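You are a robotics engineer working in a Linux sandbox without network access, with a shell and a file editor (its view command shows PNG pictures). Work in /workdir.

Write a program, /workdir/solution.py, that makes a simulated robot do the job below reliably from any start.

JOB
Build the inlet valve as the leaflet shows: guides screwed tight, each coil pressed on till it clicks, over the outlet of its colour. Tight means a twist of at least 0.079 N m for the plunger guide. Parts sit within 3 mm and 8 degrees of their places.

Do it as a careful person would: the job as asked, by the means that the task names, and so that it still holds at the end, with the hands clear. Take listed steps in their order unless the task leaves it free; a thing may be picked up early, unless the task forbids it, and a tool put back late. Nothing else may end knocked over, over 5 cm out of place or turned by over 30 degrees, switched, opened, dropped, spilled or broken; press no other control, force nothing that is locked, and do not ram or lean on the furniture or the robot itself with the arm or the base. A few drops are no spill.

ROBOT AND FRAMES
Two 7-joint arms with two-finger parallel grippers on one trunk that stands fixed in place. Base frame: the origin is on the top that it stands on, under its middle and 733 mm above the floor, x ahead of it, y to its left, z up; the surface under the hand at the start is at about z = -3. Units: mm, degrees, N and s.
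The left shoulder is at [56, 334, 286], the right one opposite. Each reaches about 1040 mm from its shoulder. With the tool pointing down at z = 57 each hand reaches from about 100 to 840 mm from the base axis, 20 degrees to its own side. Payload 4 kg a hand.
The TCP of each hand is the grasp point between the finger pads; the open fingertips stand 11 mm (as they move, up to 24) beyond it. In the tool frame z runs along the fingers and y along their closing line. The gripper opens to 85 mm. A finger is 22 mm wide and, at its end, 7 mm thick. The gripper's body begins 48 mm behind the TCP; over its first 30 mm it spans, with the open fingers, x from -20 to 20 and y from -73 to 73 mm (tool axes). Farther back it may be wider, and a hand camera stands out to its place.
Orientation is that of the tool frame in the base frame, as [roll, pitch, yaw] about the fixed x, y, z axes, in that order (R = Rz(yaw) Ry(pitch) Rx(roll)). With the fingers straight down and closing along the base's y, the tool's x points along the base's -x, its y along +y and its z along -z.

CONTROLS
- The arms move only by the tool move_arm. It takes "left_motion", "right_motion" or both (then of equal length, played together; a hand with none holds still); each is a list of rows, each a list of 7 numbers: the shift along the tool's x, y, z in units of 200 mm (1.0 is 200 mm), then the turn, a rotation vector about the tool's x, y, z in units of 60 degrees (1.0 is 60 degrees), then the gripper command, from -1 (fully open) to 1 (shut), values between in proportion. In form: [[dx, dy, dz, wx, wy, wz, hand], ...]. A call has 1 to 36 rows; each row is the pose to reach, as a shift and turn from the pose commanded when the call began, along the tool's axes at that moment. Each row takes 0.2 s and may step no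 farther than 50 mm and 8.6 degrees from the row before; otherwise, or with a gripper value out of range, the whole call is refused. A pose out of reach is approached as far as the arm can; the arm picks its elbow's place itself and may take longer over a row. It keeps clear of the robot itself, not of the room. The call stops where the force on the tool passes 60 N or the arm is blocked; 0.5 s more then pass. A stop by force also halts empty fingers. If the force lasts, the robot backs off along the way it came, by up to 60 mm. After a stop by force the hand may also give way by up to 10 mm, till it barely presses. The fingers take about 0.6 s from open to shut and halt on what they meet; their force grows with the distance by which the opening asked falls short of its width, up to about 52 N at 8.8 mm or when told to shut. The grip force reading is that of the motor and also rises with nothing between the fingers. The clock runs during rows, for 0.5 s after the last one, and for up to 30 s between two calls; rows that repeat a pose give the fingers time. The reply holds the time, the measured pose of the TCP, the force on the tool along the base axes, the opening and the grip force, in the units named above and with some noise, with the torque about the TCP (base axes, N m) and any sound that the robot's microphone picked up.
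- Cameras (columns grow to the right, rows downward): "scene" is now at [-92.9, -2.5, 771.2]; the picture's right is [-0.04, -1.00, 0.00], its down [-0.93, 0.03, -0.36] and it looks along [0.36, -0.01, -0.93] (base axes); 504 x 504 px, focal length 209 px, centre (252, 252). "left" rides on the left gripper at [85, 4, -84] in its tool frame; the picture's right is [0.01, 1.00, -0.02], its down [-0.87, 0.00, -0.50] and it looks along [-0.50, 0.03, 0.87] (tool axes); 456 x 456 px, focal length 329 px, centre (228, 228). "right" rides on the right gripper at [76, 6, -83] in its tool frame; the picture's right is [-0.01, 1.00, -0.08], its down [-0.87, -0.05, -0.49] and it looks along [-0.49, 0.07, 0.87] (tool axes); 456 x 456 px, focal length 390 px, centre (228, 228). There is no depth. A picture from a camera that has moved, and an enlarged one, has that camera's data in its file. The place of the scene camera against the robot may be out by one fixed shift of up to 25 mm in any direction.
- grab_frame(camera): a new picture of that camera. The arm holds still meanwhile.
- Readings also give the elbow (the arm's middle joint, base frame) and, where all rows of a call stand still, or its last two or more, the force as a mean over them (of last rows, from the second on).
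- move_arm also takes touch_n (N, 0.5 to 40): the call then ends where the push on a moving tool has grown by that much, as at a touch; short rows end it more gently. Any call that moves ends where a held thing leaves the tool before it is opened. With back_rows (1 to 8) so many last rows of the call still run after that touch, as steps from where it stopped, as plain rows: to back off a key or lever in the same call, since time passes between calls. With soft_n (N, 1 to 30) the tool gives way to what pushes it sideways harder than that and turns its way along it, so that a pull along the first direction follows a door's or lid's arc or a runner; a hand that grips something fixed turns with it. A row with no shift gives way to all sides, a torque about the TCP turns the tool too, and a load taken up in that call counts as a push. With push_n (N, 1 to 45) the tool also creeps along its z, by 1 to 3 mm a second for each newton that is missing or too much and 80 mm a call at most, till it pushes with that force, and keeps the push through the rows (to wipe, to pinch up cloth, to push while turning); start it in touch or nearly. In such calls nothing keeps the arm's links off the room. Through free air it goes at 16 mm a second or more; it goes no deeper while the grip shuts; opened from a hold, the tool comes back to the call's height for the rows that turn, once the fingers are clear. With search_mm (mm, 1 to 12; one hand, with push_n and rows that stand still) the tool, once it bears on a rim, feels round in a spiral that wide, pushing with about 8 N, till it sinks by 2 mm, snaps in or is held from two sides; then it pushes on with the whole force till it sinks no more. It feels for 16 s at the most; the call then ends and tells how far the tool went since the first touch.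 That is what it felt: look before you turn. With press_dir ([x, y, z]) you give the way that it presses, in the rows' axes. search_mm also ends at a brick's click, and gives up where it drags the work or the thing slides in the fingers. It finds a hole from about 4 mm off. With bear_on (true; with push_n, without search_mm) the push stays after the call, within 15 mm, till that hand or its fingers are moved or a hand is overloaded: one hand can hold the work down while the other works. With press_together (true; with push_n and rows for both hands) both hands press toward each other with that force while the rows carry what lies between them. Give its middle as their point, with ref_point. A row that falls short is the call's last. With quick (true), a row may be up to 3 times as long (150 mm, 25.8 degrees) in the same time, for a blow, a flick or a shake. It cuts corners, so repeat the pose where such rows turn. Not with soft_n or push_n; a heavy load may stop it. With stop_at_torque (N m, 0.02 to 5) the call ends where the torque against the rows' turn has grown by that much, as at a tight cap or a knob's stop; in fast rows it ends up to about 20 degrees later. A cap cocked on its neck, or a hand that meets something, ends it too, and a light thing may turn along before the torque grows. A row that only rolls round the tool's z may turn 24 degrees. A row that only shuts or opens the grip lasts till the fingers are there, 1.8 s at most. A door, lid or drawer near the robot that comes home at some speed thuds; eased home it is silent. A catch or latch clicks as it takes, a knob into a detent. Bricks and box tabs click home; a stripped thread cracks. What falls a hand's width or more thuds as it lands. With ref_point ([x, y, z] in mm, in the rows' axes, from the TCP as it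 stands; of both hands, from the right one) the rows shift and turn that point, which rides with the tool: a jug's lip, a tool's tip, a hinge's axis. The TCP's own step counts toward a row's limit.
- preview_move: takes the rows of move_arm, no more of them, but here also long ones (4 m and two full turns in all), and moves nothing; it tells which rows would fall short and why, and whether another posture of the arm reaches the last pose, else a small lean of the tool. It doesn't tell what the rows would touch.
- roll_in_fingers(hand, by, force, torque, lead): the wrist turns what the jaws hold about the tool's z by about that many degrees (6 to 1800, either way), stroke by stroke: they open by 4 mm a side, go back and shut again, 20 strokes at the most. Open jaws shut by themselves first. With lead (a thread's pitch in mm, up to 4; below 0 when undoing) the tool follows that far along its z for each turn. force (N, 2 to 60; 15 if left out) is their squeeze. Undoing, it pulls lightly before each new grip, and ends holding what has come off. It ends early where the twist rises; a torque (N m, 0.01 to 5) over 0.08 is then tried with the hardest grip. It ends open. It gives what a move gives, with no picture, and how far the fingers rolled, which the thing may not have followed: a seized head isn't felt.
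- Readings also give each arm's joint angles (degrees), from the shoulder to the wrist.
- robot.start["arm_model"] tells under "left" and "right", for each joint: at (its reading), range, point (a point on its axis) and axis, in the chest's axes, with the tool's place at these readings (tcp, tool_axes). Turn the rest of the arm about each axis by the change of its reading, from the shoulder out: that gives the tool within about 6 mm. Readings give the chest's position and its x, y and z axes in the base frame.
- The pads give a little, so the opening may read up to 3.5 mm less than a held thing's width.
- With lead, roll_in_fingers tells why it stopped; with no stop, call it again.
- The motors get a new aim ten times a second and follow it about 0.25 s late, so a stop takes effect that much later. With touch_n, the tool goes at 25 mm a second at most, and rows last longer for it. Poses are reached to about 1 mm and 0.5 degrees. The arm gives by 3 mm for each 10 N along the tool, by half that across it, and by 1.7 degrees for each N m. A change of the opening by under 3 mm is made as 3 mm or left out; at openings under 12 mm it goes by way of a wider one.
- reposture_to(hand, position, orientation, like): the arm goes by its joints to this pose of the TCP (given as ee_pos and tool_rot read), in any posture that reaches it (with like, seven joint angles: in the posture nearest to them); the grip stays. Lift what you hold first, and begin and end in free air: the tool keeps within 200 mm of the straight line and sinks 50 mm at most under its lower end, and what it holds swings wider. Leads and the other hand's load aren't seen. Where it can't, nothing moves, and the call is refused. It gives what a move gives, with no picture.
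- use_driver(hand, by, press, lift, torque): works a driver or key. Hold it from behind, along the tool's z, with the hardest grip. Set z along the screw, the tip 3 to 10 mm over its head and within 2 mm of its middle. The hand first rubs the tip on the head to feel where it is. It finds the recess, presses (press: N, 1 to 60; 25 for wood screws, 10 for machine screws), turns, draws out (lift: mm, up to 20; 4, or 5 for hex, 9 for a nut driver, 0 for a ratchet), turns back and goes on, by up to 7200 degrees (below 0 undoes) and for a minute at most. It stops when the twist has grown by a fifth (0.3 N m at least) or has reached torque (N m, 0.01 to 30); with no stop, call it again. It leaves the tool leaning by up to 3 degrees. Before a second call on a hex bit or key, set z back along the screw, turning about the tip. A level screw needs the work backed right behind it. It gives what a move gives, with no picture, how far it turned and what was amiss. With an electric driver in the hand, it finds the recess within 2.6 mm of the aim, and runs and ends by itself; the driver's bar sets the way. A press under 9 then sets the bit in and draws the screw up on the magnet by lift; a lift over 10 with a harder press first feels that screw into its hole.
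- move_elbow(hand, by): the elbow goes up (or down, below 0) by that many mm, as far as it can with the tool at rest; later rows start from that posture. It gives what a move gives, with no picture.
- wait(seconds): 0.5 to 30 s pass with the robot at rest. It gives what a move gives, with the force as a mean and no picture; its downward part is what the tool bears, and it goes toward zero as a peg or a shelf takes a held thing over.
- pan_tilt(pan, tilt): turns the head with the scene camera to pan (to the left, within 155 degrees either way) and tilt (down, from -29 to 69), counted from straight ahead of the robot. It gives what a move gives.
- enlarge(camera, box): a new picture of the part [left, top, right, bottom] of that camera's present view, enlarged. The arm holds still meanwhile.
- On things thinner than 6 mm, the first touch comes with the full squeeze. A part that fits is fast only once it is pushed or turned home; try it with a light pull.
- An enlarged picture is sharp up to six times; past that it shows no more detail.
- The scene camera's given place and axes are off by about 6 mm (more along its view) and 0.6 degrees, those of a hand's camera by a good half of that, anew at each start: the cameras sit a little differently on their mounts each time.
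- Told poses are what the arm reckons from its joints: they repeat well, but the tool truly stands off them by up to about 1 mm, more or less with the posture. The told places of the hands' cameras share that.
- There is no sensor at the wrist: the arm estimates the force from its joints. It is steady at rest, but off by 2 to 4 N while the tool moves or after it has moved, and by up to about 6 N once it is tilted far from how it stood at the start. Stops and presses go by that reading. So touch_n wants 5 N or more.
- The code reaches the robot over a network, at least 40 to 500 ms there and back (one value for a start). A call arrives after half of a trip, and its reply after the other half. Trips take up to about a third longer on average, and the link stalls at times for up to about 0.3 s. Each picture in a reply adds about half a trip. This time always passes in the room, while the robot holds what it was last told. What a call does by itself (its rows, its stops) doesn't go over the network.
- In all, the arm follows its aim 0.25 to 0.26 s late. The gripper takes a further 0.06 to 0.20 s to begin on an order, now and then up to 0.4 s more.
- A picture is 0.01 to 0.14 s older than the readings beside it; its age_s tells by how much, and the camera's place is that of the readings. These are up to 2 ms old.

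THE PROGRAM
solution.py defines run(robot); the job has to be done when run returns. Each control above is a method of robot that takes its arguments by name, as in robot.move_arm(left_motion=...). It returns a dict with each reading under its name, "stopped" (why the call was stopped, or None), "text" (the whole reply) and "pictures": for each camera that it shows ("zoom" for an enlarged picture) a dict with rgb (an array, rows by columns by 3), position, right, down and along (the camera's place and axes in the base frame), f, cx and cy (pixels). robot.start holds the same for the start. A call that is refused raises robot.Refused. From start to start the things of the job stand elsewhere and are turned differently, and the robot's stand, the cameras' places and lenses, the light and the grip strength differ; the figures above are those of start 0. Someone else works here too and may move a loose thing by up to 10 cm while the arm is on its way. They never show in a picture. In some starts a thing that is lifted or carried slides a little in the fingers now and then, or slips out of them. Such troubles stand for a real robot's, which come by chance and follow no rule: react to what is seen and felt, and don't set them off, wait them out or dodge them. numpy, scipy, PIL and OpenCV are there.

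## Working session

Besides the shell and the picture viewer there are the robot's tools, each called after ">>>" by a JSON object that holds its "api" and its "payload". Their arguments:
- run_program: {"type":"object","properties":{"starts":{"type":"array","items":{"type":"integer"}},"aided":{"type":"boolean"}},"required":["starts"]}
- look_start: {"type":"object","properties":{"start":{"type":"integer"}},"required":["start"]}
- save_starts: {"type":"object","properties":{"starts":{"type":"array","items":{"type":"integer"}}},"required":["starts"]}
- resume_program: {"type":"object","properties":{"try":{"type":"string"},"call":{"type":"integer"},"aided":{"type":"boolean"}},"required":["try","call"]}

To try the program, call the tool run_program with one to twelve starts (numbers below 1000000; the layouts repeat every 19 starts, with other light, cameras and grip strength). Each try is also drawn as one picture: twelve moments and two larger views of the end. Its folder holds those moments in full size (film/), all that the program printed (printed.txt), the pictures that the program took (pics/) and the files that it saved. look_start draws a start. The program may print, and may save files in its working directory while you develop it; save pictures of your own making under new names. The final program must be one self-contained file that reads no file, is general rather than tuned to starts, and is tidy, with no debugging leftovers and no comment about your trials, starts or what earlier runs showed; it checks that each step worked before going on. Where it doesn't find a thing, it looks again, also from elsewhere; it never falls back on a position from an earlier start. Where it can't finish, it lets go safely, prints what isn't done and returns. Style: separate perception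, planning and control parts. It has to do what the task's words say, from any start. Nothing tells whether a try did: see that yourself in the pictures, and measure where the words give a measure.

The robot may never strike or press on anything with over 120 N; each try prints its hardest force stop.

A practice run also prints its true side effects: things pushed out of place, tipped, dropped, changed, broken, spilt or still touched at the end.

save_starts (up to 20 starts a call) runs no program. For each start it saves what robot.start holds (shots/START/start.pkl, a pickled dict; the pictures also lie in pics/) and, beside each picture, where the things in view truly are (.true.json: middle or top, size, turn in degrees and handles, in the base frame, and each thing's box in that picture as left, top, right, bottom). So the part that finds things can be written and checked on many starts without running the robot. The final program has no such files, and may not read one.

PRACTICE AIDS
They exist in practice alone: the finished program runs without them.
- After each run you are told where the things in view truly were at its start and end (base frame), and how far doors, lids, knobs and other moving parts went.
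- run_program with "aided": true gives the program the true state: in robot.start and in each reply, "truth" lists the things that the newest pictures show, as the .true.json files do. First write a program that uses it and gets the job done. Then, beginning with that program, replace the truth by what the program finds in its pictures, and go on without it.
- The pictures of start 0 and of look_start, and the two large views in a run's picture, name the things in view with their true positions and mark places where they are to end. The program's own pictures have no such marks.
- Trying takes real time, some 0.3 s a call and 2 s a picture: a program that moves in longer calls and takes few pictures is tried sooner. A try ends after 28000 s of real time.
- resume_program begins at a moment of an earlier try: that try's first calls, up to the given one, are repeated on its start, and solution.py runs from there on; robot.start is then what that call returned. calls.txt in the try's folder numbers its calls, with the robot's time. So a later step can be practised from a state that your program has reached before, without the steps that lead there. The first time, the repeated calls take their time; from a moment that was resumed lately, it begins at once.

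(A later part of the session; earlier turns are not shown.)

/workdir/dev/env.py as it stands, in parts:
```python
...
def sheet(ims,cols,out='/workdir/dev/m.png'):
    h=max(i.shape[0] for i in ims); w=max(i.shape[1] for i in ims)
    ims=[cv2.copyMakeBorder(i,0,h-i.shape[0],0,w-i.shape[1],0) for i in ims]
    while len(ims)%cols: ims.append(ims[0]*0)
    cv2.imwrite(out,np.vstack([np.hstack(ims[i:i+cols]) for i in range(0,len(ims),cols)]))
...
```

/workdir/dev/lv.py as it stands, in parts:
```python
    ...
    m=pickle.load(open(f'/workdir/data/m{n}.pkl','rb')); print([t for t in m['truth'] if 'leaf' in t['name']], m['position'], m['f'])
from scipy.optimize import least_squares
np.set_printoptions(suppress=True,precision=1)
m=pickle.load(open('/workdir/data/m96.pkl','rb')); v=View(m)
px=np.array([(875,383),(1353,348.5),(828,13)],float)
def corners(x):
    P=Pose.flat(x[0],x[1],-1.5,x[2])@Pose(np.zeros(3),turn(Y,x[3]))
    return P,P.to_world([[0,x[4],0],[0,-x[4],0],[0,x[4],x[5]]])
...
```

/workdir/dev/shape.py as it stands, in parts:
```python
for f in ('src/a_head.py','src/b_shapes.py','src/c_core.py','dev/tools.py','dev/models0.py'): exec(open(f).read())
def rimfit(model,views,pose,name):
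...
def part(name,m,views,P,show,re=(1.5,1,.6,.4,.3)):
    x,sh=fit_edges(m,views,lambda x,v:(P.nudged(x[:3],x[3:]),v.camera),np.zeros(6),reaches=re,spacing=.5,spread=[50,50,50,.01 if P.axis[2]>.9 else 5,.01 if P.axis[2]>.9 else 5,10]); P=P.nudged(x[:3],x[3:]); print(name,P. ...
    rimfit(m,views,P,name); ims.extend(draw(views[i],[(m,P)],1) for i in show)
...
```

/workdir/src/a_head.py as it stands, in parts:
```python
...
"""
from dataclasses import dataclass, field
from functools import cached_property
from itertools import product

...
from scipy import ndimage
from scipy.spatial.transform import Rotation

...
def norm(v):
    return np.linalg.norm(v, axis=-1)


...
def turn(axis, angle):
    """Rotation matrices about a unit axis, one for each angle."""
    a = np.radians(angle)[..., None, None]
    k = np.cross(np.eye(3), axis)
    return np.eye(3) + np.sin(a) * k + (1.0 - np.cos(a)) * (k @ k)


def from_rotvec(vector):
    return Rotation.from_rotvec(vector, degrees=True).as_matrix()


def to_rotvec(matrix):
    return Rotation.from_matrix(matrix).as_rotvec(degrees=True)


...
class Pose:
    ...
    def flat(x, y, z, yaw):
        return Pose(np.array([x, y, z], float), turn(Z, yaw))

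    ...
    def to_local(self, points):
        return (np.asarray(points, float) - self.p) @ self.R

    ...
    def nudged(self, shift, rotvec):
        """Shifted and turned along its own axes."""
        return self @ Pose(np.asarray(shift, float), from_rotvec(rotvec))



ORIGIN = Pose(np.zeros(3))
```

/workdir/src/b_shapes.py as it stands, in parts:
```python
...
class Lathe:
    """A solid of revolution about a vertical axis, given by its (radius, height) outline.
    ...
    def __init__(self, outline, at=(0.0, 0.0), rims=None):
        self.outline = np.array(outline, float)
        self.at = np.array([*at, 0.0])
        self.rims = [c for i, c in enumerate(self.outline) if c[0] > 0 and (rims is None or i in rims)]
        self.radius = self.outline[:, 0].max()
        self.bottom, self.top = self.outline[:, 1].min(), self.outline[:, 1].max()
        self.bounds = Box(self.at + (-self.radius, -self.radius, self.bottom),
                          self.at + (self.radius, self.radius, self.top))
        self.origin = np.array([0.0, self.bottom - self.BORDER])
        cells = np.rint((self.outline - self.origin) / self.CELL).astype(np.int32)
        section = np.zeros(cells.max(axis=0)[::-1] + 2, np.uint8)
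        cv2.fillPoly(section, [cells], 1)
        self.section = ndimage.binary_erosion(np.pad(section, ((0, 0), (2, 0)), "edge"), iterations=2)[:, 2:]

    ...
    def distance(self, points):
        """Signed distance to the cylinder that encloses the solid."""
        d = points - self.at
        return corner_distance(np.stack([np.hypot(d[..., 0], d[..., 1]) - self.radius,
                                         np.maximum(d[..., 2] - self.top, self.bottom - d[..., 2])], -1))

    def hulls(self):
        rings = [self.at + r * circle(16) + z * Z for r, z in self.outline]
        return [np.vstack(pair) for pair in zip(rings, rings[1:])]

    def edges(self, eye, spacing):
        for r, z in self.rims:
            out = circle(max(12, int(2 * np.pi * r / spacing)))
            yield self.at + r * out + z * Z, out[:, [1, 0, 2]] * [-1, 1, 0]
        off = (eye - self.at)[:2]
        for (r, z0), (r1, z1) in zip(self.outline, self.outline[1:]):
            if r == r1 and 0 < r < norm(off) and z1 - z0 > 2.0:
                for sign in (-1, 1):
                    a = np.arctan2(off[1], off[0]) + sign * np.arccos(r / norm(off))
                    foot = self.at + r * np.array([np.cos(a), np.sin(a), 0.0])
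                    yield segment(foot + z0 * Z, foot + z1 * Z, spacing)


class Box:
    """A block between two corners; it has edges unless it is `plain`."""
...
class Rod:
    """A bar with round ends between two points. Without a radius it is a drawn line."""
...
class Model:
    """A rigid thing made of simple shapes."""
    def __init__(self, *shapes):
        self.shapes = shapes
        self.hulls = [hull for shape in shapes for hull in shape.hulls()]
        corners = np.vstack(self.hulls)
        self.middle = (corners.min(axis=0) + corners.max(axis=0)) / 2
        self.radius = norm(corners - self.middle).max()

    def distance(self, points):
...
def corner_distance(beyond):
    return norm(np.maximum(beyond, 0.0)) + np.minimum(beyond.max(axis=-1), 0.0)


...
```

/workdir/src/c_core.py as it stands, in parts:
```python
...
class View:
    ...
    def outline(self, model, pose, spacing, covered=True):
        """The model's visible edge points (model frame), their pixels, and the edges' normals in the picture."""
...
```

View /workdir/dev/f96.png

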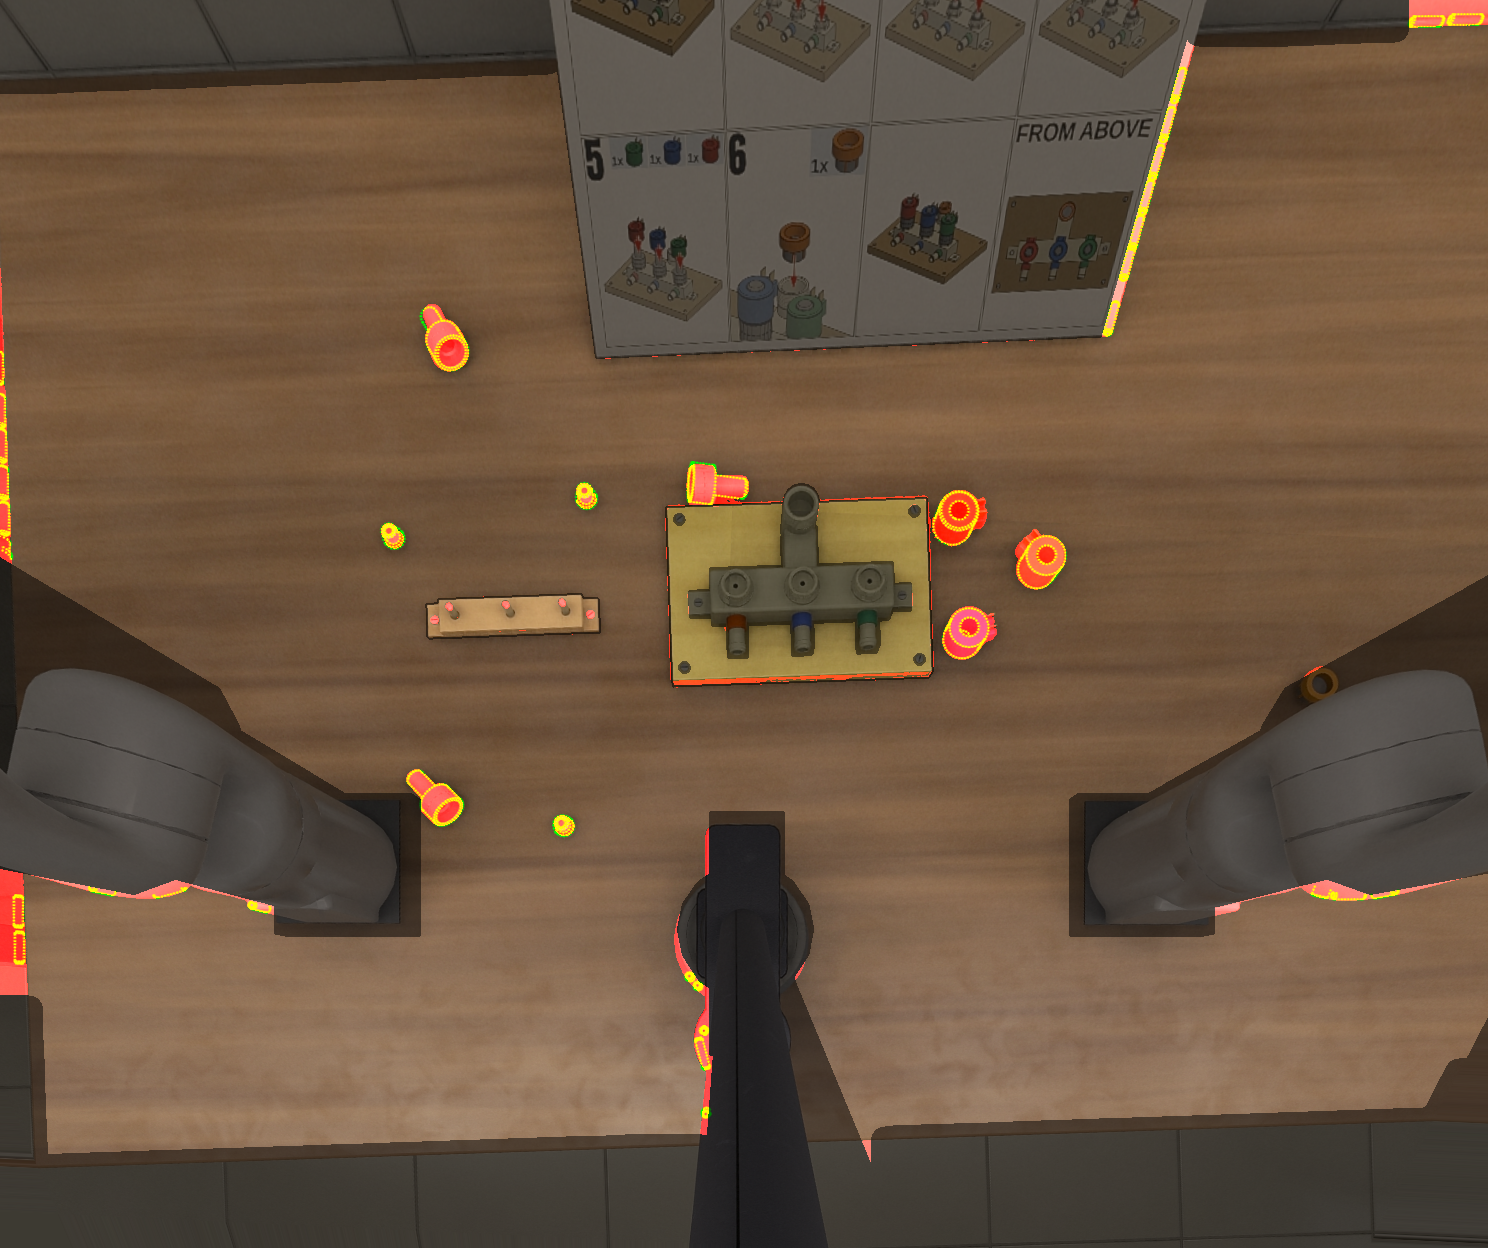

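```bash
cd /workdir && cp -r src old/src_v1 && python3 - <<'E'
import re
def sub(path, old, new, count=1):
    s=open(path).read(); assert old in s, (path, old); open(path,'w').write(s.replace(old,new,count))
p='src/a_head.py'
sub(p,"from dataclasses import dataclass, field\nfrom functools import cached_property\nfrom itertools import product","from dataclasses import dataclass, field, replace\nfrom functools import cached_property, lru_cache\nfrom itertools import permutations, product")
sub(p,"from scipy.spatial.transform import Rotation","from scipy.optimize import least_squares\nfrom scipy.sparse.csgraph import dijkstra\nfrom scipy.spatial.transform import Rotation")
sub(p,'''        return self @ Pose(np.asarray(shift, float), from_rotvec(rotvec))


''','''        return self @ Pose(np.asarray(shift, float), from_rotvec(rotvec))

    def toward(self, other, share):
        return self.nudged(share * self.to_local(other.p), share * to_rotvec(self.R.T @ other.R))

    def turn_to(self, other):
        return float(norm(to_rotvec(self.R.T @ other.R)))

''')
p='src/b_shapes.py'
sub(p,'''        self.rims = [c for i, c in enumerate(self.outline) if c[0] > 0 and (rims is None or i in rims)]
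''','''        self.rims = [i for i, (r, _) in enumerate(self.outline) if r > 0 and (rims is None or i in rims)]
''')
sub(p,"        for r, z in self.rims:\n","        for r, z in self.outline[self.rims]:\n")
sub(p,'''        self.origin = np.array([0.0, self.bottom - self.BORDER])
''','''        spans = {}
        for r in np.sort(self.outline[:, 0]):
            heights = self.outline[self.outline[:, 0] >= r, 1]
            spans[heights.min(), heights.max()] = r
        self.drums = [(r, low, high) for (low, high), r in spans.items()]
        self.origin = np.array([0.0, self.bottom - self.BORDER])
''')
sub(p,'''        """Signed distance to the cylinder that encloses the solid."""
        d = points - self.at
        return corner_distance(np.stack([np.hypot(d[..., 0], d[..., 1]) - self.radius,
                                         np.maximum(d[..., 2] - self.top, self.bottom - d[..., 2])], -1))
''','''        """Signed distance to the solid, with its hollows filled."""
        out, z = norm((points - self.at)[..., :2]), points[..., 2]
        return np.min([corner_distance(np.stack([out - r, np.maximum(z - high, low - z)], -1))
                       for r, low, high in self.drums], axis=0)

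    def moved(self, by):
        return Lathe(self.outline + (0.0, by[2]), self.at[:2] + by[:2], self.rims)
''')
sub(p,'''    def hulls(self):
        return [self.corners]
''','''    def moved(self, by):
        return Box(self.low + by, self.high + by, self.plain)

    def hulls(self):
        return [self.corners]
''')
sub(p,'''        corners = np.vstack(self.hulls)
        self.middle = (corners.min(axis=0) + corners.max(axis=0)) / 2
        self.radius = norm(corners - self.middle).max()
''','''        self.corners = np.vstack(self.hulls)
        self.bounds = Box(self.corners.min(axis=0), self.corners.max(axis=0))
        self.middle = (self.bounds.low + self.bounds.high) / 2
        self.radius = norm(self.corners - self.middle).max()
''')
E
cat > src/b2_kit.py <<'E'


# ======================================================================== the kit and the robot's bulk

# The valve's frame lies on the table under the middle seat, with x toward the inlet.
SEATS = [np.array([0.0, y, 0.0]) for y in (52.45, 0.0, -52.45)]
SEAT_RIM = 51.3
INLET = np.array([58.1, 0.0, 0.0])
COLLAR = np.array([-22.5, 0.0, 35.0])
BOARD_TOP = 13.3
BOARD = Model(Box((-60.7, -106.4, 0), (80.8, 106.4, BOARD_TOP)))
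MANIFOLD = Model(
    *[Lathe([(0, 39.5), (13.95, 39.5), (13.95, 42.3), (11.25, 42.3), (11.15, 51), (9.6, SEAT_RIM), (8.6, 50.2),
             (8.6, 46.3), (1.85, 46.3), (0, 46.3)], seat[:2], rims=(4, 5, 6, 8)) for seat in SEATS],
    Lathe([(0, 14), (13.2, 14), (13.2, 57.5), (11.7, 57.7), (10.6, 56), (10.6, 44), (0, 44)], INLET[:2], (2, 3, 4)),
    Box((-17.2, -72.3, 13), (17.2, 72.3, 39.3)), Box((17, -13.3, 13), (50, 13.3, 35)),
    Box((-10, -90, 13), (10, 90, 17), plain=True),
    *[Box(seat + (-46, -7.8, 19), seat + (-17, 7.8, 35.5), plain=True) for seat in SEATS],
    *[Lathe([(0, 13), (4, 13), (4, 13.8), (0, 13.8)], (x, y), rims=()) for x in (-50.7, 70.8) for y in (-96.4, 96.4)])
VALVE = Model(*BOARD.shapes, *MANIFOLD.shapes)

RACK = Model(Box((-13.3, -58.6, 0), (13.3, 58.6, 11.3)), Box((-13.3, 58, 0), (13.3, 70.9, 3.6)),
             Box((-13.3, -58, 0), (13.3, -70.9, 3.6)))
RACK_FLOOR = 4.0

# The leaflet's frame lies in the middle of its lower edge, with z up the sheet.
LEAFLET_LEAN = Pose(np.zeros(3), turn(Y, 28.0))
LEAFLET = Model(Box((0, -210, 0), (1, 210, 299)),
                *[Rod((0, y, 7), (0, y, 270)) for y in (-201, -100.5, 0, 100.5, 201)],
                *[Rod((0, -201, z), (0, 201, z)) for z in (7, 139, 270)])
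LEAFLET_BULK = Model(Box((-2, -216, -2), (25, 216, 305)), Box((0, -216, -2), (100, 216, 200)))


@dataclass(eq=False)
class Kind:
    """A kind of part. Heights count from its foot, as it stands the right way up."""
    name: str
    body: Lathe
    colours: tuple
    rests: tuple        # the (tilt, spin) in which it can rest on a table
    width: float        # where it is gripped from above
    hold: float         # height of the fingertips in that grip
    squeeze: float      # by how much the opening asked falls short of the width
    foot_width: float   # where it is gripped when it does not stand upright
    waist: float        # such a grip stays below this height
    entry: float        # its foot's height over the table where it first meets the valve
    stop: float         # where a light push ends
    home: float         # and where it finally sits
    terminals: tuple = ()

    def __post_init__(self):
        self.shell = Model(self.body)
        self.model = Model(self.body, *self.terminals)
        self.length = self.body.top

    def resting(self, x, y, level, yaw, tilt=0.0, spin=0.0):
        """Its pose when it rests on a level with its middle over (x, y)."""
        R = turn(Y, tilt) @ turn(Z, spin)
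        low = (self.model.corners @ R[2]).min()
        return Pose.flat(x, y, level, yaw) @ Pose(np.array([-R[0, 2] * self.length / 2, 0.0, -low]), R)


DIAPHRAGM = Kind(
    "diaphragm", Lathe([(0, 0), (8.25, 0), (8.25, 3.2), (5.9, 3.2), (5.9, 13.5), (5.4, 14), (4.35, 14), (3.4, 13),
                        (3.4, 6), (0, 6)], rims=(1, 2, 3, 4, 6, 7)),
    ("plain",), ((0, 0), (103, 0), (180, 0)), width=11.4, hold=7.5, squeeze=5.0, foot_width=16.0, waist=5.0,
    entry=SEAT_RIM, stop=46.3, home=46.3)
PLUNGER = Kind(
    "plunger", Lathe([(0, 0), (2.1, 0), (3.1, 1.3), (3.1, 24.7), (2.1, 26), (0, 26)]),
    ("plain",), ((0, 0), (90, 0)), width=6.0, hold=15.0, squeeze=4.0, foot_width=6.0, waist=12.0,
    entry=60.3, stop=52.3, home=52.3)
GUIDE = Kind(
    "guide", Lathe([(12, 0), (14.1, 0), (14.1, 17.5), (7.2, 17.5), (7.2, 44.3), (5.6, 46), (0, 46), (0, 43), (4, 43),
                    (4, 18), (6.5, 12), (12, 12)], rims=range(6)),
    ("plain",), ((0, 0), (103, 0)), width=14.4, hold=26.0, squeeze=9.0, foot_width=27.5, waist=18.0,
    entry=SEAT_RIM, stop=46.2, home=43.3)
COIL = Kind(
    "coil", Lathe([(7.55, 0), (14.6, 0), (15.7, 1.3), (15.7, 24.8), (14.5, 26), (7.9, 26), (7.55, 25.5)],
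                  rims=(0, 2, 3, 4, 6)),
    ("red", "green", "blue"), ((0, 0), (90, 68), (90, -68), (90, 180), (172, 180)), width=30.5, hold=10.0,
    squeeze=10.0, foot_width=30.5, waist=10.0, entry=89.3, stop=62.3, home=61.0,
    terminals=(Box((15, -8.3, 9), (21.6, 8.3, 22)), Box((15.6, 4.2, 22), (21.2, 5, 30)),
               Box((15.6, -4.2, 22), (21.2, -5, 30))))
SIEVE = Kind(
    "sieve", Lathe([(0, 0), (9.5, 0), (9.5, 11), (12.5, 11), (12.5, 20), (8.2, 20), (8.2, 11), (0, 11)],
                   rims=(1, 3, 4, 5)),
    ("orange",), ((0, 0), (90, 0), (75, 0), (180, 0)), width=24.0, hold=13.0, squeeze=5.0, foot_width=18.5, waist=9.0,
    entry=57.7, stop=46.7, home=46.7)
KINDS = (DIAPHRAGM, PLUNGER, GUIDE, COIL, SIEVE)

MAST = Model(Lathe([(0, -10), (54, -10), (54, 55), (0, 55)]), Lathe([(0, 0), (36, 0), (36, 100), (0, 100)]),
             Box((-95, -28, 98), (77, 28, 117)), Rod((0, 0, 115), (-135, 0, 770), 19.0))


def fingertip(opening):
    """How far the fingertips stand beyond the TCP."""
    return np.sqrt(57.5 ** 2 - (opening / 2 - 5.5) ** 2) - 33.0


@lru_cache
def hand_model(opening):
    """The gripper and its camera in the tool frame: two boxes for each finger's end, then the rest."""
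    y, z = opening / 2, fingertip(opening)
    finger = [((-11, y, z - 38), (11, y + 7, z)), ((-7, y + 7, z - 42), (7, y + 14, z - 8)),
              ((-13, y, z - 56), (13, y + 35, z - 40)), ((-10, 30, -97), (10, 76, z - 56))]
    boxes = [Box(np.multiply(low, (1, s, 1)), np.multiply(high, (1, s, 1))) for low, high in finger for s in (1, -1)]
    return Model(*boxes, Box((-20, -42, -100), (20, 42, -48)), Box((-56, -15, -126), (-30, 15, -86)),
                 Box((-38, -38, -175), (38, 38, -100)), Box((66, -17, -137), (100, 17, -86)),
                 Box((0, -48, -175), (80, 48, -137)))
E
cat runs/0{05,09,10,11,12,13,16,19}_start0/printed.txt 2>/dev/null | cut -c1-330 | grep -i -E "heard|rolled|touch|stop [^N]" | head -24
```

```text
grip l t 25.3 p [313.3, 76.5, 34.7] r [-179.3, 0.0, -89.9] F [0.8, -0.9, 0.3] T [0.25, 0.07, -0.11] o 8.8 gf 0.1 stop stopped in row 1 (left hand): the force on the tool passed its limit at 60 N (the readings are from after the stop); the commanded pose is now the measured one {'stops so far': '1, the hardest at 60 N', 'stopped 
touch l t 36.4 p [384.6, 40.7, 72.0] r [179.6, 0.0, -89.9] F [-1.3, -1.0, 2.6] T [0.22, -0.28, 0.11] o 8.8 gf 0.0 stop None {'stops so far': '1, the hardest at 60 N'}
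touch l t 67.0 p [385.0, 40.8, 83.1] r [180.0, 0.0, -89.9] F [-0.5, 0.1, 0.5] T [-0.03, -0.16, 0.04] o 6.0 gf 20.7 stop stopped in row 21 (left hand): the force on the tool changed by as much as was asked; the commanded pose now lies on the row's line, as far along as the tool got {'stops so far': '1, the hardest at 60 N', 'stop
touch r t 143.7 p [384.0, 42.3, 93.3] r [179.9, 0.1, 90.3] F [-0.9, 0.1, 2.1] T [0.12, -0.19, 0.2] o 14.4 gf 41.2 stop stopped in row 29 (right hand): the force on the tool changed by as much as was asked; the commanded pose now lies on the row's line, as far along as the tool got {'stops so far': '1, the hardest at 60 N', 'stop
touch l t 37.3 p [383.7, 41.8, 75.0] r [-179.9, 0.2, -179.9] F [-0.8, -1.2, 0.5] T [0.25, -0.22, 0.14] o 10.0 gf 9.2 stop stopped in row 17 (left hand): the force on the tool changed by as much as was asked; the commanded pose now lies on the row's line, as far along as the tool got {'stopped in row 17 (left hand)': "the force o
touch l t 68.9 p [383.9, 41.3, 89.4] r [-179.8, 0.0, -90.0] F [0.5, -0.3, 1.4] T [0.08, 0.04, -0.05] o 6.0 gf 50.6 stop stopped in row 16 (left hand): the force on the tool changed by as much as was asked; the commanded pose now lies on the row's line, as far along as the tool got {'stopped in row 16 (left hand)': "the force on 
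touch r t 144.7 p [384.2, 40.7, 93.4] r [-179.9, 0.3, 90.2] F [-0.5, -0.7, 0.8] T [0.25, -0.16, 0.12] o 14.4 gf 43.9 stop stopped in row 27 (right hand): the force on the tool changed by as much as was asked; the commanded pose now lies on the row's line, as far along as the tool got {'stopped in row 27 (right hand)': "the force
roll r t 200.6 p [383.9, 40.2, 90.6] r [179.7, -0.5, -27.2] F [-1.1, -0.1, 0.1] T [0.16, -0.18, 0.03] o 22.0 gf 0.1 stop the twist at the wrist rose to the torque asked for {'fingers rolled': 686.0, 'strokes': 6}
fingers rolled: 686.0
touch r t 231.2 p [383.9, 40.9, 91.6] r [179.9, -0.1, -1.4] F [-1.6, -1.9, 1.1] T [0.17, -0.41, 0.09] o 30.0 gf 44.8 stop stopped in row 25 (right hand): the force on the tool changed by as much as was asked; the commanded pose now lies on the row's line, as far along as the tool got {'stopped in row 25 (right hand)': "the force
touch l t 250.0 p [384.0, 41.4, 92.7] r [-180.0, -0.2, 178.4] F [-0.8, -0.5, 0.1] T [0.18, -0.22, -0.08] o 30.0 gf 45.8 stop stopped in row 24 (left hand): the force on the tool changed by as much as was asked; the commanded pose now lies on the row's line, as far along as the tool got {'stopped in row 24 (left hand)': "the forc
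push 20 tip z 71.0 [-4.8, 2.6, 19.4] {'heard': 'snap'}
up 81.38 [2.2, -4.63, -13.46] {'heard': 'pop'}
```

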